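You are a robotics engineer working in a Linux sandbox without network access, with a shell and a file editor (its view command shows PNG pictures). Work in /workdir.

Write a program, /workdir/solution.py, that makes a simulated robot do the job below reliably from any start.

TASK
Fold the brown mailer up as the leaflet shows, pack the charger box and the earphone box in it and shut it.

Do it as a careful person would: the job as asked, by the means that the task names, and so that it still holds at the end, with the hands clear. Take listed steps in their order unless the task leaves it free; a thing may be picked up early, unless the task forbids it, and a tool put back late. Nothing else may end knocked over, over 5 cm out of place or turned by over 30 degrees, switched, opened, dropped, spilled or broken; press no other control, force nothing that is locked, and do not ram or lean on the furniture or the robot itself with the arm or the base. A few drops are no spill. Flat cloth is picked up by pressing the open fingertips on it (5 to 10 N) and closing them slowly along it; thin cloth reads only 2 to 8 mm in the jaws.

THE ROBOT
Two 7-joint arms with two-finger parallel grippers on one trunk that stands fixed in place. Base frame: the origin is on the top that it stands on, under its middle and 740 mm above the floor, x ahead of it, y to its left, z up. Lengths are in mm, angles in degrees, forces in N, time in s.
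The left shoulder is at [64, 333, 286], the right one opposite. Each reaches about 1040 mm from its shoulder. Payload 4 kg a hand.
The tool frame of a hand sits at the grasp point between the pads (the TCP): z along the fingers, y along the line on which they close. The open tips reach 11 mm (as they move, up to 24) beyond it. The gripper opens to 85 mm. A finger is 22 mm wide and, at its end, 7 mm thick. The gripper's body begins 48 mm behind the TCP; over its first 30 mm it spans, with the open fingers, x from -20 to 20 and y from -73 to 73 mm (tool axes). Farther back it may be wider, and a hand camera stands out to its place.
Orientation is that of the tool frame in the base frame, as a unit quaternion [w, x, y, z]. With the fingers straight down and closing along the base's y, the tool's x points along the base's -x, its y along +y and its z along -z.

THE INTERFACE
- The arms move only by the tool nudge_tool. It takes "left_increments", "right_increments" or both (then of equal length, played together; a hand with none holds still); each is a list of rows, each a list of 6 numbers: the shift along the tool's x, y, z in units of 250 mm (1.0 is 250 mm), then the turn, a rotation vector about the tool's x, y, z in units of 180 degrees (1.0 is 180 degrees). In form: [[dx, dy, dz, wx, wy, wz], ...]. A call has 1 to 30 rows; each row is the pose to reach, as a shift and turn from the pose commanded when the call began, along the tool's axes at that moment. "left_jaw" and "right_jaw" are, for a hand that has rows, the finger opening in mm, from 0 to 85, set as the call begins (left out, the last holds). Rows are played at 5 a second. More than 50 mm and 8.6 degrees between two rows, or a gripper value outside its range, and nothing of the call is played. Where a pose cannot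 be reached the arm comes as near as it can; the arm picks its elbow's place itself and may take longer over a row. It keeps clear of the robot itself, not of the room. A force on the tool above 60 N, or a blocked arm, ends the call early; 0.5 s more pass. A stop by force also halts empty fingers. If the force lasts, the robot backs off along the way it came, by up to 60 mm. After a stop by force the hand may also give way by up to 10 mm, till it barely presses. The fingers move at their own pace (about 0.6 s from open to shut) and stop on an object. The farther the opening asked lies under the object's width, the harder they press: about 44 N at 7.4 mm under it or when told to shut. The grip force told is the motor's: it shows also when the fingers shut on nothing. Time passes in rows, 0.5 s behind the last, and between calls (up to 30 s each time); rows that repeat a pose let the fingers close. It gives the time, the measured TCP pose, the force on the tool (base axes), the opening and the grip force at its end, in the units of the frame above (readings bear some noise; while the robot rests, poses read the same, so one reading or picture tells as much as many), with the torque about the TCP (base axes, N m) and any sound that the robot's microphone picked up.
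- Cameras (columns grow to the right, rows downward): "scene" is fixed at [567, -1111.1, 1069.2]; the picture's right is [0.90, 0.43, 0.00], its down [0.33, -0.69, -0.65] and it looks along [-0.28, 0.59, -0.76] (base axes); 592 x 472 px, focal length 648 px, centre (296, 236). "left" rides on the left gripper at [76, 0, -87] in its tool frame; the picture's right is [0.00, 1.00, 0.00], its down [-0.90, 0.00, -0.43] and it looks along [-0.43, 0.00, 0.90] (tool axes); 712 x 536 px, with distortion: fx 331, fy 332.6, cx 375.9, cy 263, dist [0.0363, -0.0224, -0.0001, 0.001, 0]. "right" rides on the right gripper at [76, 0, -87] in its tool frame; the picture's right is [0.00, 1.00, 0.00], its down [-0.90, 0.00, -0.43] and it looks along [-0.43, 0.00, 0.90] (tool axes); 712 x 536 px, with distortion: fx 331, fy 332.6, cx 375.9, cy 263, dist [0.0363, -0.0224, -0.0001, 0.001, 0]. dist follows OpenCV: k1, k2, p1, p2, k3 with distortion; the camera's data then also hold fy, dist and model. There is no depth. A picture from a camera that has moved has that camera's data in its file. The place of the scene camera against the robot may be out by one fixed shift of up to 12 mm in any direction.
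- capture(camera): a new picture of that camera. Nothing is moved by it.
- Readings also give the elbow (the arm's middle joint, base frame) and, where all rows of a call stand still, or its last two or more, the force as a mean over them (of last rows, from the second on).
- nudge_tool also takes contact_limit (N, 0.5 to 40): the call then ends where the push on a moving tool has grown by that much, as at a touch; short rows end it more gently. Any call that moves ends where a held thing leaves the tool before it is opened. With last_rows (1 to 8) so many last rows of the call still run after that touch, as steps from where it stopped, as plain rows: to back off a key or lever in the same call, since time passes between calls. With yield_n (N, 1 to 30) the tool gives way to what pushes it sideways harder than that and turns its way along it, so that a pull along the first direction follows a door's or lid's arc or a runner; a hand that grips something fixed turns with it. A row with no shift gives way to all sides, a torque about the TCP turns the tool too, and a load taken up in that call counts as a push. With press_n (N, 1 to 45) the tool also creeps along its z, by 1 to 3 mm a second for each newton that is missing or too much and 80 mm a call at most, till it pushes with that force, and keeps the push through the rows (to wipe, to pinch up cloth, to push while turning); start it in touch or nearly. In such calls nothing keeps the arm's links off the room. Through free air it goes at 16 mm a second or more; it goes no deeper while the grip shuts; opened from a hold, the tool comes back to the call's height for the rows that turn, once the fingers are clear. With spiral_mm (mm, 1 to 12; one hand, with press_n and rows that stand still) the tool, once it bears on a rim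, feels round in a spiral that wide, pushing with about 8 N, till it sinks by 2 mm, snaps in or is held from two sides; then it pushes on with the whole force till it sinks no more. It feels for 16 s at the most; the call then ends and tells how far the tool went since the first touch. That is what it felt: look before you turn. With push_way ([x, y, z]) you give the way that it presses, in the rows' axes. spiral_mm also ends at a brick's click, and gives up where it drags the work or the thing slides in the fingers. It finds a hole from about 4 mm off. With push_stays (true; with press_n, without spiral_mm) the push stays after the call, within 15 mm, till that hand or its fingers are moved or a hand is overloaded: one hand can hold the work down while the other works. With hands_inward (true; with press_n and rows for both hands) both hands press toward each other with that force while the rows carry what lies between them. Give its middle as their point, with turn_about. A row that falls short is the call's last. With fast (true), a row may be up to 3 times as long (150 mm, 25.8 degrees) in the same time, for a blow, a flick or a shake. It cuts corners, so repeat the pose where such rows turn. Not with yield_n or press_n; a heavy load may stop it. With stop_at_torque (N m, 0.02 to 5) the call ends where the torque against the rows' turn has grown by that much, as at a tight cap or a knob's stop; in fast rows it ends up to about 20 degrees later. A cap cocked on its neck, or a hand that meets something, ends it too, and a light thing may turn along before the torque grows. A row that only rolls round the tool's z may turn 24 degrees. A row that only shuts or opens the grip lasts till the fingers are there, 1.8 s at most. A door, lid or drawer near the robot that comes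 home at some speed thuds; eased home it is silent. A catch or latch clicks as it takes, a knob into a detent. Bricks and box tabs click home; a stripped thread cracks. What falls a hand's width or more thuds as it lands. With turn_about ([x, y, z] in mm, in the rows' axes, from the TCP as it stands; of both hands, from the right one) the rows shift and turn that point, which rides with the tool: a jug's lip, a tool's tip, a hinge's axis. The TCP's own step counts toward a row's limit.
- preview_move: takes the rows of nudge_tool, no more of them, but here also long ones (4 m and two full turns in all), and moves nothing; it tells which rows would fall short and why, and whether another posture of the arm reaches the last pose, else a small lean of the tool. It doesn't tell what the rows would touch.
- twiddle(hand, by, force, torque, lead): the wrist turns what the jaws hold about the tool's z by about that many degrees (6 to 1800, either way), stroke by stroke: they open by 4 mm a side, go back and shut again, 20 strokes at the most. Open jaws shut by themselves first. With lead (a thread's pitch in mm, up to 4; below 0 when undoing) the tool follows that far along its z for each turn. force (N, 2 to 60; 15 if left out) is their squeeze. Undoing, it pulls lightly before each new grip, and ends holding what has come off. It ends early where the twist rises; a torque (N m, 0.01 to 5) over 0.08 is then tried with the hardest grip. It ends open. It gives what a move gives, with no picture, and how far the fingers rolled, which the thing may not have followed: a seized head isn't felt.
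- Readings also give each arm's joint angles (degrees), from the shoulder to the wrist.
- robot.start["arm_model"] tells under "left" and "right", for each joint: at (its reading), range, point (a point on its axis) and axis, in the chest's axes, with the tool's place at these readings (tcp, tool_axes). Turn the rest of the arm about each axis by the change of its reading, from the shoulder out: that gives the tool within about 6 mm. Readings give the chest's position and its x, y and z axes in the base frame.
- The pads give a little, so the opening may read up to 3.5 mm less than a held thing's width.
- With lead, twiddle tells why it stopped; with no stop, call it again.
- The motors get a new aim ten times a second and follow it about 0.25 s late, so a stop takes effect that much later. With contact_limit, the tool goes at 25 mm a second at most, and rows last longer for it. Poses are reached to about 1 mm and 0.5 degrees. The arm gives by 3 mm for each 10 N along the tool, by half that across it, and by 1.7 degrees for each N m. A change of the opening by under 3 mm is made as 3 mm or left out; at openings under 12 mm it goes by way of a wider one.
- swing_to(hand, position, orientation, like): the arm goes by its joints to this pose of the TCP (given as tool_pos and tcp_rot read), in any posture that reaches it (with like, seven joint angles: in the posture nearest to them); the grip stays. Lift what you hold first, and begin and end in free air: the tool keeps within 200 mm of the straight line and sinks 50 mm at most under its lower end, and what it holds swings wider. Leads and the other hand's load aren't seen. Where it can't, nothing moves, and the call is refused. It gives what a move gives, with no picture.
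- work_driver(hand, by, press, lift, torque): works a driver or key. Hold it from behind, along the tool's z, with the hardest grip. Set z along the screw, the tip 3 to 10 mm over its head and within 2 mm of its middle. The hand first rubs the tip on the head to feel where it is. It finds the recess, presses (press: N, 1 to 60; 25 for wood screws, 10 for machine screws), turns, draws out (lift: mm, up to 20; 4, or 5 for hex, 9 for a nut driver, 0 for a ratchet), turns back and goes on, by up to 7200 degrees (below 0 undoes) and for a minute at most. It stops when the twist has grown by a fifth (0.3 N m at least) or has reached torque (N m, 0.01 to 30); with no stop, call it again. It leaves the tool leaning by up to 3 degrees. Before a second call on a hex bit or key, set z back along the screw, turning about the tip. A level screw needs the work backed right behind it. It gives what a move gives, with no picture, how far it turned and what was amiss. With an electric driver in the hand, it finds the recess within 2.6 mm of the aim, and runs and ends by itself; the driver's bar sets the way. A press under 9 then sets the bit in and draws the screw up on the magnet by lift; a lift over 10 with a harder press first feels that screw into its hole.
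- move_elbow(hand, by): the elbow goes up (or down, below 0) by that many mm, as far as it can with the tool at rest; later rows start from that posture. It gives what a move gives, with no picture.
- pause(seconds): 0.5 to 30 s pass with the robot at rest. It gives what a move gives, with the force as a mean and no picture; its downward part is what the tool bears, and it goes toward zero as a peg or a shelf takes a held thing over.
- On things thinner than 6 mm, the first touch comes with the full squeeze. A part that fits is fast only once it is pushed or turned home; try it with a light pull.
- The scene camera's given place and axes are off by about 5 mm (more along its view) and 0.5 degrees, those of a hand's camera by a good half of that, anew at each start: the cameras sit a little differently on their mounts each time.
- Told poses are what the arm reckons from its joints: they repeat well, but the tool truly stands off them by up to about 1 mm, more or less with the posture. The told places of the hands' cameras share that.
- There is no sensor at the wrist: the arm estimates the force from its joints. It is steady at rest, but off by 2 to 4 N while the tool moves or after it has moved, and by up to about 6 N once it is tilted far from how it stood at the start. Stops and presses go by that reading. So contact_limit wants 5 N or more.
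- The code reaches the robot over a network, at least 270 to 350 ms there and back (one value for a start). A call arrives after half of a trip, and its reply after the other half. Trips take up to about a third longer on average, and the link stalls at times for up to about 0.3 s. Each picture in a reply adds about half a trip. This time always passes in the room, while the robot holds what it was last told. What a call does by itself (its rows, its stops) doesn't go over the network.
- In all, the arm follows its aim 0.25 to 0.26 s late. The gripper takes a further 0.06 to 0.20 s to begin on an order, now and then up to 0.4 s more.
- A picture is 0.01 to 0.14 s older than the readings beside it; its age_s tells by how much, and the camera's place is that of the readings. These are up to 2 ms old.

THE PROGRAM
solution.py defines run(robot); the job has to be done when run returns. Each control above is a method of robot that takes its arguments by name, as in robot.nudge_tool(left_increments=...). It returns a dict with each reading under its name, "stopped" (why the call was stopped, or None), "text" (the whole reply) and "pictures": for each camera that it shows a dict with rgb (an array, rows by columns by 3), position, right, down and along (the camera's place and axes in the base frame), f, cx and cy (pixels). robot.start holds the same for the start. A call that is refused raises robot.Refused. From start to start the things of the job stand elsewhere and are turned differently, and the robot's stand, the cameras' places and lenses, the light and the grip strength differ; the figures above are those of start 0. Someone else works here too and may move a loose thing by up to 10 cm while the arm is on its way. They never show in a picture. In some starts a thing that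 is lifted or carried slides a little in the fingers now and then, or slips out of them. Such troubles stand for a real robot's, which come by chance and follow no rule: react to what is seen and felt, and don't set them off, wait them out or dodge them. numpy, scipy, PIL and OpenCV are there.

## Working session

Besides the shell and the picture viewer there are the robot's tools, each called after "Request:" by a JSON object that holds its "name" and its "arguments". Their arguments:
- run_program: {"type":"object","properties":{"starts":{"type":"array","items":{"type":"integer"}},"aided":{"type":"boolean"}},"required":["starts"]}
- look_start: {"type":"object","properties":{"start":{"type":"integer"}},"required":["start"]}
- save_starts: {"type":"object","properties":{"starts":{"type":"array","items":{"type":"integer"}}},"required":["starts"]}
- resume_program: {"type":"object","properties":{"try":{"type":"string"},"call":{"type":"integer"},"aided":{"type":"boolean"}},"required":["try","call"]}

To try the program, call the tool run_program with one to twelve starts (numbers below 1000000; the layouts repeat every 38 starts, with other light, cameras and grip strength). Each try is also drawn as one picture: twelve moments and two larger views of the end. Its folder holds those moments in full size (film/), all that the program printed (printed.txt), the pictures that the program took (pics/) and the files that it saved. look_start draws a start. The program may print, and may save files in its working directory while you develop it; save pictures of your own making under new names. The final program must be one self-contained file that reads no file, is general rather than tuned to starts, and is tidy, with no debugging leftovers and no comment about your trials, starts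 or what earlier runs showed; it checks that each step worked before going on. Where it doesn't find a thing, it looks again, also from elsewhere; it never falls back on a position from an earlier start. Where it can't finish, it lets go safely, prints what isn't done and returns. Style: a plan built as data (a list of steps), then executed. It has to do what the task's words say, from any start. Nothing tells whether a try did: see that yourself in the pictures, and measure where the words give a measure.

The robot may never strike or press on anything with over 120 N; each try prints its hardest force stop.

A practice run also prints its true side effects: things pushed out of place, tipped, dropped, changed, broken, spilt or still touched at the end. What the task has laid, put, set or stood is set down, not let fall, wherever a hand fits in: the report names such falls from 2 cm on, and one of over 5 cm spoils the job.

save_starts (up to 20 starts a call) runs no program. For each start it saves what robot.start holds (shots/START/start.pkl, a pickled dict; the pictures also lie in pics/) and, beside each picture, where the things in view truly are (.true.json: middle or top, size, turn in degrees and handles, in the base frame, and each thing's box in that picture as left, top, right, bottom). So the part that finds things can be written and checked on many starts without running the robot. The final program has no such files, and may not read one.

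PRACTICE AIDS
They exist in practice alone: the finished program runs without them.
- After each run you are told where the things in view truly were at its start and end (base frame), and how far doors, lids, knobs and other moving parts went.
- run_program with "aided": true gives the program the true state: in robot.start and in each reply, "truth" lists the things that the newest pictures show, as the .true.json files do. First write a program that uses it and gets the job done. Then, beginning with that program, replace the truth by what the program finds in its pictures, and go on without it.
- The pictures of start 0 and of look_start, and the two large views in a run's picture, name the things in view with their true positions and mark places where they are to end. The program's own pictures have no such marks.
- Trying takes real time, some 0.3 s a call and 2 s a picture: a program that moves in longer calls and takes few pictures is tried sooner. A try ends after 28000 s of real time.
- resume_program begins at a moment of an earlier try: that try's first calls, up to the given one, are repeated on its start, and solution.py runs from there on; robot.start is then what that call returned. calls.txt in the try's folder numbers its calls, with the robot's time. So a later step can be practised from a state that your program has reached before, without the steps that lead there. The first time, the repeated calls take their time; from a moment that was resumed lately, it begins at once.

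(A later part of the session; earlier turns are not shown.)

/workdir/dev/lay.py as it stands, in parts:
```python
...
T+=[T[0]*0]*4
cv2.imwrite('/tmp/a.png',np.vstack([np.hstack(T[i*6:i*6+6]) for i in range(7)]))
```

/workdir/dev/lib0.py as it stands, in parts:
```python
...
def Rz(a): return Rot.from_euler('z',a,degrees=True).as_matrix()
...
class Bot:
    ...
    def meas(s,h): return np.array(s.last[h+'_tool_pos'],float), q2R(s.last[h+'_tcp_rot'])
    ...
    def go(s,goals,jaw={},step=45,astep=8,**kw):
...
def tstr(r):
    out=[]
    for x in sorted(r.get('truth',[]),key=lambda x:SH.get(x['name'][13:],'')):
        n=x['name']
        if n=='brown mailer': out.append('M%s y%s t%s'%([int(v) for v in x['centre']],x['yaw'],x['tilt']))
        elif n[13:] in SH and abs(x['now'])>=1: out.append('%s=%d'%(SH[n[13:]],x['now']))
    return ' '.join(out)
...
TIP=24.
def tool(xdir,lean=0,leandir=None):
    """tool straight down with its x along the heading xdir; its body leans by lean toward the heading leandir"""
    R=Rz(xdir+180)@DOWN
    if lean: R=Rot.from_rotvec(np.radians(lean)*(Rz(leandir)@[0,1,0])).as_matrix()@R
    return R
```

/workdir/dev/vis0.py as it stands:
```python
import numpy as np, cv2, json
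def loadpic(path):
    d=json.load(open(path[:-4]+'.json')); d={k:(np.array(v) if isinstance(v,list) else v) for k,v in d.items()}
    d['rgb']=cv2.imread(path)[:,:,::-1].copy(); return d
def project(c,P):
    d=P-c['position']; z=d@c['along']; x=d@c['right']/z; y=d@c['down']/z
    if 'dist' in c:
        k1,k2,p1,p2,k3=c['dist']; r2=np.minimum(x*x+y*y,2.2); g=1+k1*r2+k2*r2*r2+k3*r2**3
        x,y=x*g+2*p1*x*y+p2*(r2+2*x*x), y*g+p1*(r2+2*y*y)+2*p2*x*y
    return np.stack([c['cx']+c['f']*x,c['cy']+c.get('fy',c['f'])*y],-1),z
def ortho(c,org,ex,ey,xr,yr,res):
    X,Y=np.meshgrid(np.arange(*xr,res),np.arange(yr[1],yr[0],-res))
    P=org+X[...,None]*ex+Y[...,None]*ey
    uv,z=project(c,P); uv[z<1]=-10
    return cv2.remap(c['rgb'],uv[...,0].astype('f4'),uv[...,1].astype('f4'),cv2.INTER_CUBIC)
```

Request:
{"name": "run_program", "arguments": {"starts": [18], "aided": true}}

```text
start 18: the program ran to its end; ended at 104 s after 25 calls; force stops 0; side effects: ml box back is still touched; ml box right back ear is still touched; picture: runs/006_start18/film.png
truly, at the start (base frame, mm): brown mailer middle [299.0, -380.0, 2.0], turned -68.0 degrees; charger box middle [95.0, -81.0, 10.0], turned -129.0 degrees; brown mailer inside top [302.0, -379.0, 3.0], turned -68.0 degrees; earphone box middle [552.0, -504.0, 9.0], turned 109.0 degrees; mailer leaflet middle [519.0, -75.0, 133.0], turned -39.0 degrees; brown mailer right inner wall middle [374.0, -565.0, 2.0], turned to -0.0 degrees (shut 90.0, open 0.0); brown mailer right wall top middle [361.0, -533.0, 2.0], turned to -0.0 degrees (shut 90.0, open 0.0); brown mailer right outer wall middle [348.0, -501.0, 2.0], turned to 0.0 degrees (shut 90.0, open 0.0); brown mailer right back ear middle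 [424.0, -458.0, 2.0], turned to -0.0 degrees (shut 90.0, open 0.0); brown mailer right lid wing middle [502.0, -416.0, 2.0], turned to 0.0 degrees (shut 90.0, open 0.0); brown mailer right front ear middle [264.0, -524.0, 2.0], turned to 0.0 degrees (shut 90.0, open 0.0); brown mailer left lid wing middle [418.0, -212.0, 2.0], turned to 0.0 degrees (shut 90.0, open 0.0); brown mailer left back ear middle [333.0, -237.0, 2.0], turned to 0.0 degrees (shut 90.0, open 0.0); brown mailer back wall middle [380.0, -347.0, 2.0], turned to -0.0 degrees (shut 90.0, open 0.0); brown mailer tuck flap middle [536.0, -283.0, 2.0], turned to -0.0 degrees (shut 90.0, open 0.0); brown mailer lid middle [460.0, -314.0, 2.0], turned to -0.0 degrees (shut 90.0, open 0.0)
truly, at the end (base frame, mm): brown mailer middle [299.0, -381.0, 2.0], turned -67.0 degrees; charger box middle [95.0, -81.0, 10.0], turned -129.0 degrees; brown mailer inside top [303.0, -380.0, 3.0], turned -67.0 degrees; earphone box middle [552.0, -504.0, 9.0], turned 109.0 degrees; brown mailer right back ear middle [413.0, -431.0, 26.0], turned to 101.5 degrees (shut 90.0, open 0.0); brown mailer back wall middle [380.0, -347.0, 2.0], turned to 0.0 degrees (shut 90.0, open 0.0); brown mailer left back ear middle [333.0, -237.0, 2.0], turned to 0.1 degrees (shut 90.0, open 0.0); brown mailer right outer wall middle [349.0, -501.0, 2.0], turned to 0.0 degrees (shut 90.0, open 0.0); brown mailer left outer wall middle [249.0, -261.0, 2.0], turned to 0.0 degrees (shut 90.0, open 0.0); brown mailer right lid wing middle [503.0, -416.0, 2.0], turned to 0.2 degrees (shut 90.0, open 0.0); brown mailer lid middle [460.0, -314.0, 2.0], turned to 0.0 degrees (shut 90.0, open 0.0); brown mailer right wall top middle [362.0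, -534.0, 2.0], turned to -0.0 degrees (shut 90.0, open 0.0); brown mailer left lid wing middle [418.0, -212.0, 2.0], turned to 0.1 degrees (shut 90.0, open 0.0); brown mailer left wall top middle [236.0, -229.0, 2.0], turned to -0.0 degrees (shut 90.0, open 0.0); brown mailer right inner wall middle [375.0, -565.0, 2.0], turned to -0.0 degrees (shut 90.0, open 0.0); brown mailer front wall middle [218.0, -415.0, 2.0], turned to -0.0 degrees (shut 90.0, open 0.0)
truly, parts that move: brown mailer right inner wall turns from 90 (shut) to 0 (open) degrees: -0 at the start, -0 to -0 on the way, -0 at the end; brown mailer right wall top turns from 90 (shut) to 0 (open) degrees: -0 at the start, -0 to -0 on the way, -0 at the end; brown mailer right outer wall turns from 90 (shut) to 0 (open) degrees: 0 at the start, 0 to 0 on the way, 0 at the end; brown mailer right back ear turns from 90 (shut) to 0 (open) degrees: -0 at the start, -0 to 168.8 on the way, 101.5 at the end; brown mailer right lid wing turns from 90 (shut) to 0 (open) degrees: 0 at the start, 0 to 0.2 on the way, 0.2 at the end; brown mailer right front ear turns from 90 (shut) to 0 (open) degrees: 0 at the start, 0 to 0 on the way, 0 at the end; brown mailer left lid wing turns from 90 (shut) to 0 (open) degrees: 0 at the start, 0 to 0.1 on the way, 0.1 at the end; brown mailer left back ear turns from 90 (shut) to 0 (open) degrees: 0 at the start, 0 to 0.1 on the way, 0.1 at the end
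L [-38.8  70.5   6.9] F [-4.  -0.7  9.9] M[299, -381, 2] y-68.0 t0 
low [158.4  82.7   2.9] F [ 6.7 -0.6 -0.3] M[299, -381, 2] y-68.0 t0 Rbe=1 
30 [150.8  82.3  28.2] F [ 4.8 -0.7  1.3] M[298, -380, 2] y-68.0 t0 Rbe=30 
at60 [140.6  82.5  39.9] F [10.5 -3.  10. ] M[298, -380, 2] y-68.0 t0 Rbe=47 
  back [156.   82.5  16.3] F [ 6.5 -1.   2.9] M[298, -380, 2] y-68.0 t0 Rbe=16 
  wait [156.   82.5  16.2] F [ 6.5 -0.9  2.8] M[298, -380, 2] y-68.0 t0 Rbe=16 
at90 [111.5  82.3  52.6] F [ 3.5 -4.6 24.3] M[298, -380, 2] y-68.0 t0 Rbe=83 
  back [154.4  82.6  21.3] F [ 4.9 -0.5  4.8] M[298, -380, 2] y-67.0 t0 Rbe=21 
  wait [154.5  82.7  20.4] F [ 4.5 -0.4  4.3] M[298, -380, 2] y-67.0 t0 Rbe=21 
at110 [91.4 82.5 51.3] F [-5.2 -2.5 22.7] M[299, -380, 2] y-67.0 t0 Rbe=105 
  back [148.4  82.7  31.6] F [ 4.4 -0.8  5.6] M[299, -380, 2] y-67.0 t0 Rbe=35 
  wait [148.4  82.7  31.6] F [ 4.4 -0.8  5.6] M[299, -380, 2] y-67.0 t0 Rbe=35 
at130 [80.  81.6 35.6] F [-0.2 -1.5  2. ] M[299, -381, 2] y-67.0 t0 Rbe=129 
  back [131.7  81.7  33.8] F [-2.  -0.6 -0.2] M[299, -381, 2] y-67.0 t0 Rbe=67 
  wait [131.6  81.6  33.8] F [-2.1 -0.6 -0.2] M[299, -381, 2] y-67.0 t0 Rbe=67 
at150 [69.6 81.9 24.2] F [0.3 0.5 2. ] M[299, -381, 2] y-67.0 t0 Rbe=150 
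  back [115.4  81.7  39.3] F [-0.6 -1.4  0.1] M[299, -381, 2] y-67.0 t0 Rbe=82 
  wait [115.4  81.8  39.5] F [-0.6 -1.4  0. ] M[299, -381, 2] y-67.0 t0 Rbe=82 
at170 [64.7 81.8 11. ] F [ 0.8 -0.7  1.5] M[299, -381, 2] y-67.0 t0 Rbe=168 
  back [100.1  81.8  43.5] F [-0.9  0.  -0.4] M[299, -381, 2] y-67.0 t0 Rbe=101 
  wait [100.   81.8  43.6] F [-0.9  0.1 -0.6] M[299, -381, 2] y-67.0 t0 Rbe=101 
  wait [100.   81.8  43.5] F [-0.9 -0.2 -0.5] M[299, -381, 2] y-67.0 t0 Rbe=101
```

```bash
cd /workdir; cat > dev/e3.py <<'EOF'
def run(robot):
    b=Bot(robot); c=np.array([298.6,-380.2,0]); yaw=-67.7; M=Rz(yaw)
    def P(u,v,z,R,tip=(0,0,TIP)): return (c+M@[u,v,z]-R@np.array(tip),R)
    def log(t,h='right',tip=(0,0,TIP)):
        p,R=b.meas(h); print(t,'F',M.T@b.last[h+'_contact_force'],tstr(b.last)[25:],b.last.get('sound',''))
    def now(n): return [x['now'] for x in b.last['truth'] if x['name'].endswith(n)][0]
    RL=tool(yaw+180,20,yaw+180)
    RR=tool(yaw)
    V=82
    b.go({'left':[(b.cmd['left'][0]+[-150,0,0],b.cmd['left'][1]),P(-40,70,200,RL),P(-40,70,15,RL),P(-40,70,10,RL)],'right':[P(165,V,150,RR),P(165,V,15,RR)]},jaw={'left':0,'right':0})
    b.go({'left':P(-40,70,-1,RL)},step=3); log('L','left')
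    robot.capture(camera='scene')
    b.go({'right':P(165,V,0.8,RR)},step=5)
    b.go({'right':P(155,V,0.8,RR)},step=3); log('low')
    def arc(a,out=0):
        t=np.radians(a)
        if a<=90: return P(95+11+(50+out)*np.cos(t)+1.5*np.sin(t),V,max(1,50*np.sin(t)-10),RR)
        return P(95+11+42*np.cos(t)+1.5*np.sin(t),V,1.5+42*np.sin(t)-1.5*np.cos(t),RR)
    b.go({'right':[P(95+11+49*np.cos(np.radians(a)),V,0.8+50*np.sin(np.radians(a)),RR) for a in range(3,31,3)]}); log('30')
    b.go({'right':[P(146,V,15,RR)]}); log('under')
    prev=30
    for A,w in ((60,0),(90,0),(90,10),(120,0),(150,0),(150,15),(175,0),(175,15),(180,0),(185,3)):
        b.go({'right':[arc(a) for a in range(prev,A+1,10)]+[arc(A)]}); log('at%d'%A)
        if w: b.last=robot.pause(seconds=w); log('  held')
        b.go({'right':[arc(a) for a in range(A,prev-1,-10)]+[arc(10,10)]},step=15); log('  back')
        b.last=robot.pause(seconds=5); log('  wait')
        prev=10
    b.last=robot.pause(seconds=30); log('  wait')
    b.last=robot.pause(seconds=30); log('  wait')
EOF
cat dev/lib0.py dev/e3.py > solution.py
```

```text
(no output)
```

Request:
{"name": "run_program", "arguments": {"starts": [18], "aided": true}}

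```text
start 18: the program ran to its end; ended at 253 s after 43 calls; force stops 0; side effects: ml box back is still touched; picture: runs/007_start18/film.png
truly, at the start (base frame, mm): brown mailer middle [299.0, -380.0, 2.0], turned -68.0 degrees; charger box middle [95.0, -81.0, 10.0], turned -129.0 degrees; brown mailer inside top [302.0, -379.0, 3.0], turned -68.0 degrees; earphone box middle [552.0, -504.0, 9.0], turned 109.0 degrees; mailer leaflet middle [519.0, -75.0, 133.0], turned -39.0 degrees; brown mailer right inner wall middle [374.0, -565.0, 2.0], turned to -0.0 degrees (shut 90.0, open 0.0); brown mailer right wall top middle [361.0, -533.0, 2.0], turned to -0.0 degrees (shut 90.0, open 0.0); brown mailer right outer wall middle [348.0, -501.0, 2.0], turned to 0.0 degrees (shut 90.0, open 0.0); brown mailer right back ear middle [424.0, -458.0, 2.0], turned to -0.0 degrees (shut 90.0, open 0.0); brown mailer right lid wing middle [502.0, -416.0, 2.0], turned to 0.0 degrees (shut 90.0, open 0.0); brown mailer right front ear middle [264.0, -524.0, 2.0], turned to 0.0 degrees (shut 90.0, open 0.0); brown mailer left lid wing middle [418.0, -212.0, 2.0], turned to 0.0 degrees (shut 90.0, open 0.0); brown mailer left back ear middle [333.0, -237.0, 2.0], turned to 0.0 degrees (shut 90.0, open 0.0); brown mailer back wall middle [380.0, -347.0, 2.0], turned to -0.0 degrees (shut 90.0, open 0.0); brown mailer tuck flap middle [536.0, -283.0, 2.0], turned to -0.0 degrees (shut 90.0, open 0.0); brown mailer lid middle [460.0, -314.0, 2.0], turned to -0.0 degrees (shut 90.0, open 0.0)
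truly, at the end (base frame, mm): brown mailer middle [298.0, -378.0, 2.0], turned -67.0 degrees; charger box middle [95.0, -81.0, 10.0], turned -129.0 degrees; brown mailer inside top [302.0, -377.0, 3.0], turned -67.0 degrees; earphone box middle [552.0, -504.0, 9.0], turned 109.0 degrees; brown mailer back wall middle [379.0, -344.0, 2.0], turned to 0.0 degrees (shut 90.0, open 0.0); brown mailer right back ear middle [412.0, -427.0, 26.0], turned to 103.7 degrees (shut 90.0, open 0.0); brown mailer left back ear middle [332.0, -234.0, 2.0], turned to 0.1 degrees (shut 90.0, open 0.0); brown mailer right wall top middle [361.0, -531.0, 2.0], turned to -0.0 degrees (shut 90.0, open 0.0); brown mailer right inner wall middle [374.0, -562.0, 2.0], turned to -0.0 degrees (shut 90.0, open 0.0); brown mailer right outer wall middle [348.0, -498.0, 2.0], turned to 0.0 degrees (shut 90.0, open 0.0); brown mailer right lid wing middle [502.0, -413.0, 2.0], turned to 0.1 degrees (shut 90.0, open 0.0); brown mailer left outer wall middle [248.0, -258.0, 2.0], turned to 0.0 degrees (shut 90.0, open 0.0); brown mailer lid middle [459.0, -311.0, 2.0], turned to 0.0 degrees (shut 90.0, open 0.0); brown mailer left lid wing middle [417.0, -209.0, 2.0], turned to 0.1 degrees (shut 90.0, open 0.0); brown mailer left wall top middle [234.0, -226.0, 2.0], turned to -0.0 degrees (shut 90.0, open 0.0); brown mailer front wall middle [217.0, -412.0, 2.0], turned to -0.0 degrees (shut 90.0, open 0.0)
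truly, parts that move: brown mailer right inner wall turns from 90 (shut) to 0 (open) degrees: -0 at the start, -0 to -0 on the way, -0 at the end; brown mailer right wall top turns from 90 (shut) to 0 (open) degrees: -0 at the start, -0 to -0 on the way, -0 at the end; brown mailer right outer wall turns from 90 (shut) to 0 (open) degrees: 0 at the start, 0 to 0.1 on the way, 0 at the end; brown mailer right back ear turns from 90 (shut) to 0 (open) degrees: -0 at the start, -0 to 172 on the way, 103.7 at the end; brown mailer right lid wing turns from 90 (shut) to 0 (open) degrees: 0 at the start, 0 to 0.1 on the way, 0.1 at the end; brown mailer right front ear turns from 90 (shut) to 0 (open) degrees: 0 at the start, 0 to 0 on the way, 0 at the end; brown mailer left lid wing turns from 90 (shut) to 0 (open) degrees: 0 at the start, 0 to 0.1 on the way, 0.1 at the end; brown mailer left back ear turns from 90 (shut) to 0 (open) degrees: 0 at the start, 0 to 0.1 on the way, 0.1 at the end
L F [-4.  -0.5 10.2]  
low F [ 6.  -1.3  0.1]  Rbe=1 
30 F [ 5.1 -0.7  1.5]  Rbe=30 
under F [ 8.5 -0.8  4.1]  Rbe=18 
at60 F [ 9.6 -1.7  7.1]  Rbe=45 
  back F [-0.6  0.5  0.6]  Rbe=14 
  wait F [-0.7  0.5  0.6]  Rbe=14 
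at90 F [1.4 0.8 0.5]  Rbe=86 
  back F [-1.3 -0.   0.9]  Rbe=43 
  wait F [-1.4 -0.1  0.9]  Rbe=43 
at90 F [ 1.1 -0.   0.2]  Rbe=86 
  held F [ 1.1 -0.   0.1]  Rbe=86 
  back F [-2.   1.2  0.5]  Rbe=49 
  wait F [-1.4  0.9  0.5]  Rbe=49 
at120 F [ 0.7 -0.1  1.1]  Rbe=116 
  back F [-2.1  0.2  0.7]  Rbe=59 
  wait F [-2.2  0.1  0.7]  Rbe=59 
at150 F [0.8 0.4 1. ]  Rbe=147 
  back F [-0.7 -0.1  1.3]  Rbe=76 
  wait F [-0.8  0.1  0.8]  Rbe=76 
at150 F [ 0.1 -0.6  0.1]  Rbe=147 
  held F [-0.  -0.6  0.2]  Rbe=147 
  back F [-1.5 -1.1  0. ]  Rbe=87 
  wait F [-1.5 -1.5  0.1]  Rbe=87 
at175 F [ 1.6 -1.   5.6]  Rbe=172 
  back F [-0.9 -0.1  1.9]  Rbe=94 
  wait F [-0.6 -0.1  1.4]  Rbe=94 
at175 F [-0.1 -2.2  4.3]  Rbe=172 
  held F [-1.  -1.7  4.1]  Rbe=172 
  back F [-1.6 -0.4  1.5]  Rbe=103 
  wait F [-1.7 -0.4  1.5]  Rbe=103 
at180 F [-0.2 -2.  12. ]  Rbe=172 
  back F [-1.1 -0.1  0.1]  Rbe=103 
  wait F [-1.1 -0.1  0.2]  Rbe=103 
at185 F [-2.  -2.4 21.3]  Rbe=172 
  held F [-2.  -2.4 21.2]  Rbe=172 
  back F [-0.8  0.1  1.3]  Rbe=103 
  wait F [-1.1  0.3  1.4]  Rbe=103 
  wait F [-1.2  0.3  1.3]  Rbe=103 
  wait F [-1.1  0.1  1.4]  Rbe=103
```

```bash
cd /workdir; cat > dev/e4.py <<'EOF'
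def run(robot):
    b=Bot(robot); c=np.array([298.6,-380.2,0]); yaw=-67.7; M=Rz(yaw)
    def P(u,v,z,R,tip=(0,0,TIP)): return (c+M@[u,v,z]-R@np.array(tip),R)
    def log(t,h='right',tip=(0,0,TIP)):
        p,R=b.meas(h); print(t,'F',M.T@b.last[h+'_contact_force'],tstr(b.last),b.last.get('sound',''))
    RL=tool(yaw+180,20,yaw+180)
    RR=tool(yaw)
    V=82
    b.go({'left':[(b.cmd['left'][0]+[-150,0,0],b.cmd['left'][1]),P(-40,70,200,RL),P(-40,70,15,RL),P(-40,70,10,RL)],'right':[P(165,V,150,RR),P(165,V,15,RR)]},jaw={'left':0,'right':0})
    b.go({'left':P(-40,70,-1,RL)},step=3)
    robot.capture(camera='scene')
    b.go({'right':P(165,V,0.3,RR)},step=5)
    b.go({'right':P(153,V,0.3,RR)},step=3)
    def arc(a,L=50):
        t=np.radians(a); r=np.interp(a,[0,45,90,180],[L-3,L-3,L-14,L-10])
        return P(95+11+r*np.cos(t)+1.5*np.sin(t),V,max(.3,r*np.sin(t)-1.5*min(0,np.cos(t))*2),RR)
    b.go({'right':[arc(a) for a in range(5,171,5)]}); log('170')
    b.last=robot.pause(seconds=5)
    b.go({'right':[arc(a) for a in range(170,89,-10)]+[P(135,V,40,RR),P(135,V,70,RR)]}); log('rel')
    def rev(a,r=38):
        t=np.radians(a)
        return P(95-11+r*np.cos(t)-1.5*np.sin(t),V,1.5+r*np.sin(t)+1.5*np.cos(t),RR)
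    for A,w in ((40,0),(0,0),(0,10)):
        b.go({'right':[P(60,V,70,RR),P(60,V,38,RR)]+[rev(a) for a in range(90,A-1,-10)]}); log('rev%d'%A)
        if w: b.last=robot.pause(seconds=w)
        b.go({'right':[rev(a) for a in range(A,91,10)]+[P(60,V,38,RR),P(60,V,70,RR)]}); log('  rel')
    b.go({'right':P(200,V,200,RR)})
    b.go({'left':P(-40,70,5,RL)},step=3); log('L','left')
    for k in range(1,7):
        b.go({'left':P(-40-10*k,70-35*k,5,RL)},step=8); log('drag%d'%k,'left')
    robot.capture(camera='scene')
EOF
cat dev/lib0.py dev/e4.py > solution.py
```

```text
(no output)
```

Request:
{"name": "run_program", "arguments": {"starts": [18], "aided": true}}

```text
start 18: the program ran to its end; ended at 69 s after 25 calls; force stops 0; side effects: ml box is still touched; picture: runs/008_start18/film.png
truly, at the start (base frame, mm): brown mailer middle [299.0, -380.0, 2.0], turned -68.0 degrees; charger box middle [95.0, -81.0, 10.0], turned -129.0 degrees; brown mailer inside top [302.0, -379.0, 3.0], turned -68.0 degrees; earphone box middle [552.0, -504.0, 9.0], turned 109.0 degrees; mailer leaflet middle [519.0, -75.0, 133.0], turned -39.0 degrees; brown mailer right inner wall middle [374.0, -565.0, 2.0], turned to -0.0 degrees (shut 90.0, open 0.0); brown mailer right wall top middle [361.0, -533.0, 2.0], turned to -0.0 degrees (shut 90.0, open 0.0); brown mailer right outer wall middle [348.0, -501.0, 2.0], turned to 0.0 degrees (shut 90.0, open 0.0); brown mailer right back ear middle [424.0, -458.0, 2.0], turned to -0.0 degrees (shut 90.0, open 0.0); brown mailer right lid wing middle [502.0, -416.0, 2.0], turned to 0.0 degrees (shut 90.0, open 0.0); brown mailer right front ear middle [264.0, -524.0, 2.0], turned to 0.0 degrees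 (shut 90.0, open 0.0); brown mailer left lid wing middle [418.0, -212.0, 2.0], turned to 0.0 degrees (shut 90.0, open 0.0); brown mailer left back ear middle [333.0, -237.0, 2.0], turned to 0.0 degrees (shut 90.0, open 0.0); brown mailer back wall middle [380.0, -347.0, 2.0], turned to -0.0 degrees (shut 90.0, open 0.0); brown mailer tuck flap middle [536.0, -283.0, 2.0], turned to -0.0 degrees (shut 90.0, open 0.0); brown mailer lid middle [460.0, -314.0, 2.0], turned to -0.0 degrees (shut 90.0, open 0.0)
truly, at the end (base frame, mm): brown mailer middle [228.0, -399.0, 2.0], turned -60.0 degrees; charger box middle [95.0, -81.0, 10.0], turned -129.0 degrees; brown mailer inside top [232.0, -397.0, 3.0], turned -60.0 degrees; earphone box middle [552.0, -504.0, 9.0], turned 109.0 degrees; brown mailer left outer wall middle [162.0, -287.0, 2.0], turned to 0.0 degrees (shut 90.0, open 0.0); brown mailer left wall top middle [145.0, -257.0, 2.0], turned to -0.0 degrees (shut 90.0, open 0.0); brown mailer left back ear middle [242.0, -252.0, 2.0], turned to 0.2 degrees (shut 90.0, open 0.0); brown mailer left front ear middle [93.0, -339.0, 2.0], turned to 0.0 degrees (shut 90.0, open 0.0); brown mailer left inner wall middle [127.0, -227.0, 2.0], turned to 0.0 degrees (shut 90.0, open 0.0); brown mailer back wall middle [304.0, -354.0, 2.0], turned to 0.0 degrees (shut 90.0, open 0.0); brown mailer front wall middle [153.0, -443.0, 2.0], turned to 0.1 degrees (shut 90.0, open 0.0); brown mailer left lid wing middle [323.0, -215.0, 2.0], turned to 0.1 degrees (shut 90.0, open 0.0); brown mailer lid middle [379.0, -310.0, 2.0], turned to 0.0 degrees (shut 90.0, open 0.0); brown mailer right outer wall middle [294.0, -511.0, 2.0], turned to 0.0 degrees (shut 90.0, open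 0.0); brown mailer right back ear middle [362.0, -456.0, 13.0], turned to 26.7 degrees (shut 90.0, open 0.0); brown mailer right front ear middle [214.0, -546.0, 2.0], turned to 0.3 degrees (shut 90.0, open 0.0)
truly, parts that move: brown mailer right inner wall turns from 90 (shut) to 0 (open) degrees: -0 at the start, -0 to -0 on the way, -0 at the end; brown mailer right wall top turns from 90 (shut) to 0 (open) degrees: -0 at the start, -0 to -0 on the way, -0 at the end; brown mailer right outer wall turns from 90 (shut) to 0 (open) degrees: 0 at the start, 0 to 0.1 on the way, 0 at the end; brown mailer right back ear turns from 90 (shut) to 0 (open) degrees: -0 at the start, -0 to 169.9 on the way, 26.7 at the end; brown mailer right lid wing turns from 90 (shut) to 0 (open) degrees: 0 at the start, 0 to 0.5 on the way, 0.4 at the end; brown mailer right front ear turns from 90 (shut) to 0 (open) degrees: 0 at the start, 0 to 0.3 on the way, 0.3 at the end; brown mailer left lid wing turns from 90 (shut) to 0 (open) degrees: 0 at the start, 0 to 0.2 on the way, 0.1 at the end; brown mailer left back ear turns from 90 (shut) to 0 (open) degrees: 0 at the start, 0 to 0.2 on the way, 0.2 at the end
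170 F [0.4 0.3 2.6] M[300, -383, 2] y-67.0 t0 Rbe=169 
rel F [-0.9  0.  -0.3] M[300, -383, 2] y-67.0 t0 Rbe=100 
rev40 F [-1.2 -0.7 -0.4] M[300, -383, 2] y-67.0 t0 Rbe=43 
  rel F [-2.2  0.  -0.5] M[300, -383, 2] y-67.0 t0 Rbe=75 
rev0 F [-0.2  0.1  1.6] M[300, -383, 2] y-67.0 t0 
  rel F [-0.6 -0.5  0.1] M[300, -383, 2] y-67.0 t0 Rbe=31 
rev0 F [-0.3  0.4  1.4] M[300, -383, 2] y-67.0 t0 
  rel F [-0.3 -0.8 -0.1] M[300, -383, 2] y-67.0 t0 Rbe=25 
L F [ 1.3 -0.1  1. ] M[300, -382, 2] y-67.0 t0 Rbe=25 
drag1 F [1.3 1.8 4. ] M[286, -387, 2] y-65.0 t0 Rbe=25 
drag2 F [1.4 1.7 5. ] M[269, -391, 2] y-64.0 t0 Rbe=26 
drag3 F [1.7 1.9 3.9] M[253, -395, 2] y-62.0 t0 Rbe=26 
drag4 F [3.  2.9 5.3] M[235, -398, 2] y-60.0 t0 Rbe=26 
drag5 F [2.6 1.9 6.5] M[229, -399, 2] y-60.0 t0 Rbe=26 
drag6 F [2.2 1.8 5.7] M[228, -399, 2] y-60.0 t0 Rbe=26
```

```bash
cd /workdir
cat > dev/e5.py <<'EOF'
def run(robot):
    b=Bot(robot); c=np.array([298.6,-380.2,0]); yaw=-67.7; M=Rz(yaw)
    tip=[0,0,TIP]
    def P(u,v,z,R): return (c+M@[u,v,z]-R@np.array(tip),R)
    def log(t,h='right'):
        p,R=b.meas(h); print(t,(p+R@tip),'F',M.T@b.last[h+'_contact_force'],tstr(b.last),b.last.get('sound',''))
    RR=tool(yaw)
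    for jaw,tz,z in ((0,24,1.5),(0,24,-3),(80,12,1),(80,12,-3),(40,21,0)):
        tip[2]=tz
        b.go({'right':[P(0,60,60,RR),P(0,60,15,RR)]},jaw={'right':jaw})
        b.go({'right':P(0,60,z,RR)},step=4); log('jaw%d'%jaw)
        b.go({'right':P(40,60,z,RR)},step=5); log(' slow')
        b.go({'right':P(0,60,z,RR)},step=20); log(' fast')
        if jaw:
            b.go({'right':P(0,60,z,Rz(-20)@RR)},astep=3); log(' turn')
            b.go({'right':P(0,60,z,RR)},astep=3); log(' turn')
        b.go({'right':[P(0,60,30,RR)]})
EOF
cat dev/lib0.py dev/e5.py > solution.py
```

```text
(no output)
```

Request:
{"name": "run_program", "arguments": {"starts": [18], "aided": true}}

```text
start 18: the program ran to its end; ended at 54 s after 31 calls; force stops 0; side effects: none; picture: runs/009_start18/film.png
truly, at the start (base frame, mm): brown mailer middle [299.0, -380.0, 2.0], turned -68.0 degrees; charger box middle [95.0, -81.0, 10.0], turned -129.0 degrees; brown mailer inside top [302.0, -379.0, 3.0], turned -68.0 degrees; earphone box middle [552.0, -504.0, 9.0], turned 109.0 degrees; mailer leaflet middle [519.0, -75.0, 133.0], turned -39.0 degrees; brown mailer right inner wall middle [374.0, -565.0, 2.0], turned to -0.0 degrees (shut 90.0, open 0.0); brown mailer right wall top middle [361.0, -533.0, 2.0], turned to -0.0 degrees (shut 90.0, open 0.0); brown mailer right outer wall middle [348.0, -501.0, 2.0], turned to 0.0 degrees (shut 90.0, open 0.0); brown mailer right back ear middle [424.0, -458.0, 2.0], turned to -0.0 degrees (shut 90.0, open 0.0); brown mailer right lid wing middle [502.0, -416.0, 2.0], turned to 0.0 degrees (shut 90.0, open 0.0); brown mailer right front ear middle [264.0, -524.0, 2.0], turned to 0.0 degrees (shut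 90.0, open 0.0); brown mailer left lid wing middle [418.0, -212.0, 2.0], turned to 0.0 degrees (shut 90.0, open 0.0); brown mailer left back ear middle [333.0, -237.0, 2.0], turned to 0.0 degrees (shut 90.0, open 0.0); brown mailer back wall middle [380.0, -347.0, 2.0], turned to -0.0 degrees (shut 90.0, open 0.0); brown mailer tuck flap middle [536.0, -283.0, 2.0], turned to -0.0 degrees (shut 90.0, open 0.0); brown mailer lid middle [460.0, -314.0, 2.0], turned to -0.0 degrees (shut 90.0, open 0.0)
truly, at the end (base frame, mm): brown mailer middle [310.0, -400.0, 2.0], turned -67.0 degrees; charger box middle [95.0, -81.0, 10.0], turned -129.0 degrees; brown mailer inside top [314.0, -398.0, 3.0], turned -67.0 degrees; earphone box middle [557.0, -513.0, 9.0], turned 113.0 degrees; brown mailer back wall middle [391.0, -365.0, 2.0], turned to -0.0 degrees (shut 90.0, open 0.0); brown mailer left back ear middle [343.0, -255.0, 2.0], turned to 0.4 degrees (shut 90.0, open 0.0); brown mailer lid middle [471.0, -331.0, 2.0], turned to 0.0 degrees (shut 90.0, open 0.0); brown mailer left outer wall middle [259.0, -280.0, 2.0], turned to 0.0 degrees (shut 90.0, open 0.0); brown mailer right back ear middle [437.0, -476.0, 2.0], turned to 0.5 degrees (shut 90.0, open 0.0); brown mailer front wall middle [230.0, -434.0, 2.0], turned to 0.2 degrees (shut 90.0, open 0.0); brown mailer left lid wing middle [428.0, -230.0, 2.0], turned to 0.3 degrees (shut 90.0, open 0.0); brown mailer left wall top middle [245.0, -248.0, 2.0], turned to 0.0 degrees (shut 90.0, open 0.0); brown mailer right outer wall middle [361.0, -519.0, 2.0], turned to 0.0 degrees (shut 90.0, open 0.0); brown mailer left front ear middle [183.0, -324.0, 2.0], turned to 0.0 degrees (shut 90.0, open 0.0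); brown mailer right lid wing middle [514.0, -432.0, 2.0], turned to 0.5 degrees (shut 90.0, open 0.0); brown mailer left inner wall middle [232.0, -217.0, 2.0], turned to 0.0 degrees (shut 90.0, open 0.0)
truly, parts that move: brown mailer right inner wall turns from 90 (shut) to 0 (open) degrees: -0 at the start, -0 to -0 on the way, -0 at the end; brown mailer right wall top turns from 90 (shut) to 0 (open) degrees: -0 at the start, -0 to -0 on the way, -0 at the end; brown mailer right outer wall turns from 90 (shut) to 0 (open) degrees: 0 at the start, 0 to 0.1 on the way, 0 at the end; brown mailer right back ear turns from 90 (shut) to 0 (open) degrees: -0 at the start, -0 to 0.5 on the way, 0.5 at the end; brown mailer right lid wing turns from 90 (shut) to 0 (open) degrees: 0 at the start, 0 to 0.5 on the way, 0.5 at the end; brown mailer right front ear turns from 90 (shut) to 0 (open) degrees: 0 at the start, 0 to 0 on the way, 0 at the end; brown mailer left lid wing turns from 90 (shut) to 0 (open) degrees: 0 at the start, 0 to 0.3 on the way, 0.3 at the end; brown mailer left back ear turns from 90 (shut) to 0 (open) degrees: 0 at the start, 0 to 0.4 on the way, 0.4 at the end
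jaw0 [ 353.6 -357.6    2.6] F [-0.8  0.4  3.6] M[299, -380, 2] y-68.0 t0 
 slow [ 368.7 -394.2    2.6] F [-3.1  0.6  3.4] M[304, -395, 2] y-68.0 t0 
 fast [ 353.5 -357.9    2.8] F [ 1.3 -0.5  2.1] M[301, -384, 2] y-68.0 t0 
jaw0 [ 353.2 -357.5    2.4] F [-1.9 -1.5 16.2] M[301, -384, 2] y-68.0 t0 
 slow [ 368.8 -391.6    2.3] F [-6.5 -1.  13.3] M[310, -405, 2] y-67.0 t0 
 fast [ 355.9 -359.9    2.5] F [ 5.1 -2.3 13.6] M[305, -389, 2] y-68.0 t0 
jaw80 [ 353.9 -357.5    3.4] F [-0.2  0.2  5.9] M[304, -388, 2] y-67.0 t0 
 slow [ 368.3 -394.     3.3] F [-4.8 -0.7  6. ] M[314, -412, 2] y-67.0 t0 
 fast [ 354.9 -359.     3.2] F [ 2.7 -0.2  7.1] M[306, -391, 2] y-67.0 t0 
 turn [ 354.1 -358.1    3.5] F [ 0.1 -1.1  6.8] M[306, -390, 2] y-67.0 t0 
 turn [ 354.4 -357.8    3.4] F [-1.1  0.2  7. ] M[306, -390, 2] y-67.0 t0 
jaw80 [ 354.2 -357.4    2.6] F [-2.1 -1.9 14.8] M[306, -390, 2] y-67.0 t0 
 slow [ 368.7 -392.4    0.4] F [-5.1 -0.4  8.6] M[316, -418, 2] y-67.0 t0 
 fast [ 354.7 -358.8   -0.3] F [3.6 0.  6.7] M[307, -394, 2] y-67.0 t0 
 turn [ 354.2 -357.6   -0.7] F [-0.4 -1.6  8.5] M[307, -394, 2] y-67.0 t0 
 turn [ 354.3 -357.3   -0.3] F [-0.7 -0.4  5.9] M[307, -394, 2] y-67.0 t0 
STOP stopped in row 1 (right hand): the held thing left the tool; the commanded pose is now the measured one
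jaw40 [ 354.4 -357.5    3.8] F [-0.1 -1.7 11.6] M[307, -394, 2] y-67.0 t0 
 slow [ 369.  -392.3    4.1] F [-6.2  0.2 10.6] M[318, -420, 2] y-67.0 t0 
 fast [ 356.  -359.     4.2] F [ 2.6 -1.2 10.8] M[310, -400, 2] y-67.0 t0 
 turn [ 354.5 -357.9    3.9] F [ 0.7 -1.3 10.4] M[310, -400, 2] y-67.0 t0 
 turn [ 354.7 -357.     4.1] F [-0.6 -0.4 10. ] M[310, -400, 2] y-67.0 t0
```

```bash
cd /workdir
cat > dev/e6.py <<'EOF'
def run(robot):
    b=Bot(robot)
    def camat(pos,tgt,up):
        a=np.array(tgt,float)-pos; a/=np.linalg.norm(a); r=np.cross(a,up); r/=np.linalg.norm(r); d=np.cross(a,r)
        R=np.c_[r,d,a]@np.array([[0,1,0],[-.903,0,-.43],[-.43,0,.903]])
        R=Rot.from_matrix(R).as_matrix()
        return (np.array(pos)-R@[76,0,-87],R)
    out={}
    b.go({'left':[((500,300,350),tool(180)),((500,300,350),tool(90)),((500,300,350),tool(0)),((500,300,350),tool(-90))],'right':[((500,-300,250),tool(180)),((500,-300,250),tool(-90))]},jaw={'left':85,'right':0})
    b.go({'left':camat(np.array([500,100,420.]),(500,-300,280),[0,0,1])})
    print(b.last['text'])
    for k,(yaw,jaw) in enumerate(((-90,0),(-90,60),(0,0))):
        b.go({'right':[((500,-300,250),tool(yaw))]*5},jaw={'right':jaw}); b.go({'right':[((500,-300,250),tool(yaw))]})
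        out[k]=(b.meas('right'),robot.capture(camera='left')['pictures']['left'])
    pickle.dump(out,open('g.pkl','wb'))
EOF
cat dev/lib0.py dev/e6.py > solution.py
```

```text
(no output)
```

Request:
{"name": "run_program", "arguments": {"starts": [3]}}

```text
start 3: the program ran to its end; ended at 17 s after 13 calls; force stops 0; side effects: none; picture: runs/010_start3/film.png
truly, at the start (base frame, mm): brown mailer middle [170.0, 25.0, 2.0], turned 84.0 degrees; charger box middle [252.0, -360.0, 10.0], turned 64.0 degrees; brown mailer inside top [166.0, 26.0, 3.0], turned 84.0 degrees; earphone box middle [179.0, 335.0, 9.0], turned -36.0 degrees; brown mailer right front ear middle [269.0, 135.0, 2.0], turned to -0.0 degrees (shut 90.0, open 0.0); brown mailer left front ear middle [243.0, -104.0, 2.0], turned to -0.0 degrees (shut 90.0, open 0.0); brown mailer front wall middle [257.0, 16.0, 2.0], turned to 0.0 degrees (shut 90.0, open 0.0); brown mailer right wall top middle [188.0, 189.0, 2.0], turned to 0.0 degrees (shut 90.0, open 0.0); brown mailer right inner wall middle [192.0, 223.0, 2.0], turned to 0.0 degrees (shut 90.0, open 0.0); brown mailer right outer wall middle [184.0, 154.0, 2.0], turned to -0.0 degrees (shut 90.0, open 0.0); brown mailer left outer wall middle [156.0, -104.0, 2.0], turned to -0.0 degrees (shut 90.0, open 0.0); brown mailer left wall top middle [152.0, -139.0, 2.0], turned to 0.0 degrees (shut 90.0, open 0.0); brown mailer left inner wall middle [149.0, -173.0, 2.0], turned to 0.0 degrees (shut 90.0, open 0.0); brown mailer right back ear middle [97.0, 154.0, 2.0], turned to 0.0 degrees (shut 90.0, open 0.0); brown mailer back wall middle [82.0, 35.0, 2.0], turned to -0.0 degrees (shut 90.0, open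 0.0); brown mailer left back ear middle [71.0, -85.0, 2.0], turned to 0.0 degrees (shut 90.0, open 0.0)
truly, at the end (base frame, mm): brown mailer middle [170.0, 25.0, 2.0], turned 84.0 degrees; charger box middle [252.0, -360.0, 10.0], turned 64.0 degrees; brown mailer inside top [166.0, 26.0, 3.0], turned 84.0 degrees; earphone box middle [179.0, 335.0, 9.0], turned -36.0 degrees; brown mailer left front ear middle [243.0, -104.0, 2.0], turned to -0.0 degrees (shut 90.0, open 0.0); brown mailer left inner wall middle [149.0, -173.0, 2.0], turned to 0.0 degrees (shut 90.0, open 0.0); brown mailer right front ear middle [269.0, 135.0, 2.0], turned to -0.0 degrees (shut 90.0, open 0.0)
truly, parts that move: brown mailer right front ear turns from 90 (shut) to 0 (open) degrees: -0 at the start, -0 to -0 on the way, -0 at the end; brown mailer left front ear turns from 90 (shut) to 0 (open) degrees: -0 at the start, -0 to -0 on the way, -0 at the end; brown mailer front wall turns from 90 (shut) to 0 (open) degrees: 0 at the start, 0 to 0 on the way, 0 at the end; brown mailer right wall top turns from 90 (shut) to 0 (open) degrees: 0 at the start, 0 to 0 on the way, 0 at the end; brown mailer right inner wall turns from 90 (shut) to 0 (open) degrees: 0 at the start, 0 to 0 on the way, 0 at the end; brown mailer right outer wall turns from 90 (shut) to 0 (open) degrees: -0 at the start, -0 to -0 on the way, -0 at the end; brown mailer left outer wall turns from 90 (shut) to 0 (open) degrees: -0 at the start, -0 to -0 on the way, -0 at the end; brown mailer left wall top turns from 90 (shut) to 0 (open) degrees: 0 at the start, 0 to 0 on the way, 0 at the end
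time_s: 6.7
left_tool_pos: [495.5, 300.6, 348.2]
left_tcp_rot: [-0.003, 0.449, 0.893, 0.003]
left_contact_force: [1.6, -1.5, -0.3]
left_torque: [0.25, 0.19, 0.06]
left_finger_gap: 85.3
left_grasp_force: 0.1
left_joint angles: [-32.7, 58.6, -113.8, 76.7, 61.4, 117.6, 175.6]
left_elbow: [351.9, 535.1, 509.9]
left hand out of reach, approached as far as the arm can: row 1 (row 1: joint 6, 7 at its end (1 is at the shoulder); short by 20.0 mm and 7.0 degrees)
right_tool_pos: [499.4, -299.3, 249.2]
right_tcp_rot: [0.003, -0.521, 0.854, -0.001]
right_contact_force: [0.5, 0.3, -1.0]
right_torque: [-0.09, -0.01, 0.16]
right_finger_gap: 0.0
right_grasp_force: 20.9
right_joint angles: [-31.9, 73.8, -118.9, 90.6, 71.7, 117.3, 175.4]
right_elbow: [394.2, -555.1, 409.1]
left joints allow a turn about the tool's z of: [0.0, -360.0]
chest position: [-0.0, 0.2, 286.0]
chest axes: [[1.0, 0.0, 0.0], [0.0, 1.0, 0.0], [0.0, 0.0, 1.0]]
```

```bash
cd /workdir; sed -i "s/'left':\[((500,300,350),tool(180)),((500,300,350),tool(90)),((500,300,350),tool(0)),((500,300,350),tool(-90))\]/'left':[((500,300,350),tool(180)),((500,300,350),tool(-90)),((500,300,350),tool(0)),((500,300,350),tool(90))]/; s/((500,-300,250),tool(180)),((500,-300,250),tool(-90))\]/((440,-136,250),tool(90)),((500,-300,250),tool(0)),((500,-300,250),tool(-90))]/" dev/e6.py
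python3 - <<'EOF'
s=open('/workdir/dev/e6.py').read()
s=s.replace("camat(np.array([500,100,420.]),(500,-300,280),[0,0,1])","camat(np.array([500,60,400.]),(500,-300,330),[0,0,1])").replace("((500,300,350),tool(0)),((500,300,350),tool(90))]","((500,300,350),tool(-90,50,90))]")
s=s.replace("    print(b.last['text'])\n","    print(b.last['left_joint angles'],b.last['right_joint angles'],b.meas('left'))\n")
open('/workdir/dev/e6.py','w').write(s)
EOF
cat dev/lib0.py dev/e6.py > solution.py
```

```text
(no output)
```

Request:
{"name": "run_program", "arguments": {"starts": [3]}}

```text
start 3: the program ran to its end; ended at 24 s after 12 calls; force stops 0; side effects: none; picture: runs/011_start3/film.png
truly, at the start (base frame, mm): brown mailer middle [170.0, 25.0, 2.0], turned 84.0 degrees; charger box middle [252.0, -360.0, 10.0], turned 64.0 degrees; brown mailer inside top [166.0, 26.0, 3.0], turned 84.0 degrees; earphone box middle [179.0, 335.0, 9.0], turned -36.0 degrees; brown mailer right front ear middle [269.0, 135.0, 2.0], turned to -0.0 degrees (shut 90.0, open 0.0); brown mailer left front ear middle [243.0, -104.0, 2.0], turned to -0.0 degrees (shut 90.0, open 0.0); brown mailer front wall middle [257.0, 16.0, 2.0], turned to 0.0 degrees (shut 90.0, open 0.0); brown mailer right wall top middle [188.0, 189.0, 2.0], turned to 0.0 degrees (shut 90.0, open 0.0); brown mailer right inner wall middle [192.0, 223.0, 2.0], turned to 0.0 degrees (shut 90.0, open 0.0); brown mailer right outer wall middle [184.0, 154.0, 2.0], turned to -0.0 degrees (shut 90.0, open 0.0); brown mailer left outer wall middle [156.0, -104.0, 2.0], turned to -0.0 degrees (shut 90.0, open 0.0); brown mailer left wall top middle [152.0, -139.0, 2.0], turned to 0.0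 degrees (shut 90.0, open 0.0); brown mailer left inner wall middle [149.0, -173.0, 2.0], turned to 0.0 degrees (shut 90.0, open 0.0); brown mailer right back ear middle [97.0, 154.0, 2.0], turned to 0.0 degrees (shut 90.0, open 0.0); brown mailer back wall middle [82.0, 35.0, 2.0], turned to -0.0 degrees (shut 90.0, open 0.0); brown mailer left back ear middle [71.0, -85.0, 2.0], turned to 0.0 degrees (shut 90.0, open 0.0)
truly, at the end (base frame, mm): brown mailer middle [170.0, 25.0, 2.0], turned 84.0 degrees; charger box middle [252.0, -360.0, 10.0], turned 64.0 degrees; brown mailer inside top [166.0, 26.0, 3.0], turned 84.0 degrees; earphone box middle [179.0, 335.0, 9.0], turned -36.0 degrees; brown mailer left front ear middle [243.0, -104.0, 2.0], turned to -0.0 degrees (shut 90.0, open 0.0); brown mailer front wall middle [257.0, 16.0, 2.0], turned to 0.0 degrees (shut 90.0, open 0.0); brown mailer left inner wall middle [149.0, -173.0, 2.0], turned to 0.0 degrees (shut 90.0, open 0.0)
truly, parts that move: brown mailer right front ear turns from 90 (shut) to 0 (open) degrees: -0 at the start, -0 to -0 on the way, -0 at the end; brown mailer left front ear turns from 90 (shut) to 0 (open) degrees: -0 at the start, -0 to -0 on the way, -0 at the end; brown mailer front wall turns from 90 (shut) to 0 (open) degrees: 0 at the start, 0 to 0 on the way, 0 at the end; brown mailer right wall top turns from 90 (shut) to 0 (open) degrees: 0 at the start, 0 to 0 on the way, 0 at the end; brown mailer right inner wall turns from 90 (shut) to 0 (open) degrees: 0 at the start, 0 to 0 on the way, 0 at the end; brown mailer right outer wall turns from 90 (shut) to 0 (open) degrees: -0 at the start, -0 to -0 on the way, -0 at the end; brown mailer left outer wall turns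 from 90 (shut) to 0 (open) degrees: -0 at the start, -0 to -0 on the way, -0 at the end; brown mailer left wall top turns from 90 (shut) to 0 (open) degrees: 0 at the start, 0 to 0 on the way, 0 at the end
[-22.9, 65.5, -53.4, 105.6, -83.2, 57.7, 159.4] [20.0, 21.3, 22.8, 92.3, -8.6, 68.0, -85.2] (array([499.4, -43.7, 347.9]), array([[ 0. , -1. , -0. ],
       [ 0.2,  0. , -1. ],
       [ 1. ,  0. ,  0.2]]))
```

```bash
cd /workdir; d=$(ls -d runs/* | tail -1); python3 - <<EOF
import sys,pickle,glob; sys.path.insert(0,'dev')
from vis0 import *
g=pickle.load(open(glob.glob('$d/**/g.pkl',recursive=True)[0],'rb'))
T=[]
def grid(im,xr,yr,res):
    im=cv2.convertScaleAbs(im[:,:,::-1],alpha=2.2)
    for x in range(xr[0],xr[1],20): cv2.line(im,(int((x-xr[0])/res),0),(int((x-xr[0])/res),2000),(0,200,0) if x else (0,0,255),1) if x%40==0 else 0; cv2.putText(im,str(x),(int((x-xr[0])/res)-10,10),0,.33,(255,0,0)) if x%40==0 else 0
    for y in range(0,yr[1],40): cv2.line(im,(0,int((yr[1]-y)/res)),(2000,int((yr[1]-y)/res)),(0,200,0),1); cv2.putText(im,str(y),(0,int((yr[1]-y)/res)),0,.35,(255,0,0))
    return im
for k,((p,R),c) in g.items():
    ex=R[:,1] if k<2 else R[:,0]
    T.append(grid(ortho(c,p+R[:,2]*24,ex,-R[:,2],(-120,140),(-20,360),.6),(-120,140),(-20,360),.6))
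c=loadpic('shots/34/pics/000_scene.png')
T.append(grid(ortho(c,np.zeros(3),np.array([1.,0,0]),np.array([0,0,1.]),(-200,120),(-20,360),.6),(-200,120),(-20,360),.6))
c=loadpic('shots/11/pics/000_scene.png')
cv2.imwrite('/tmp/a.png',np.hstack(T[:3]))
EOF
```

```text
(no output)
```

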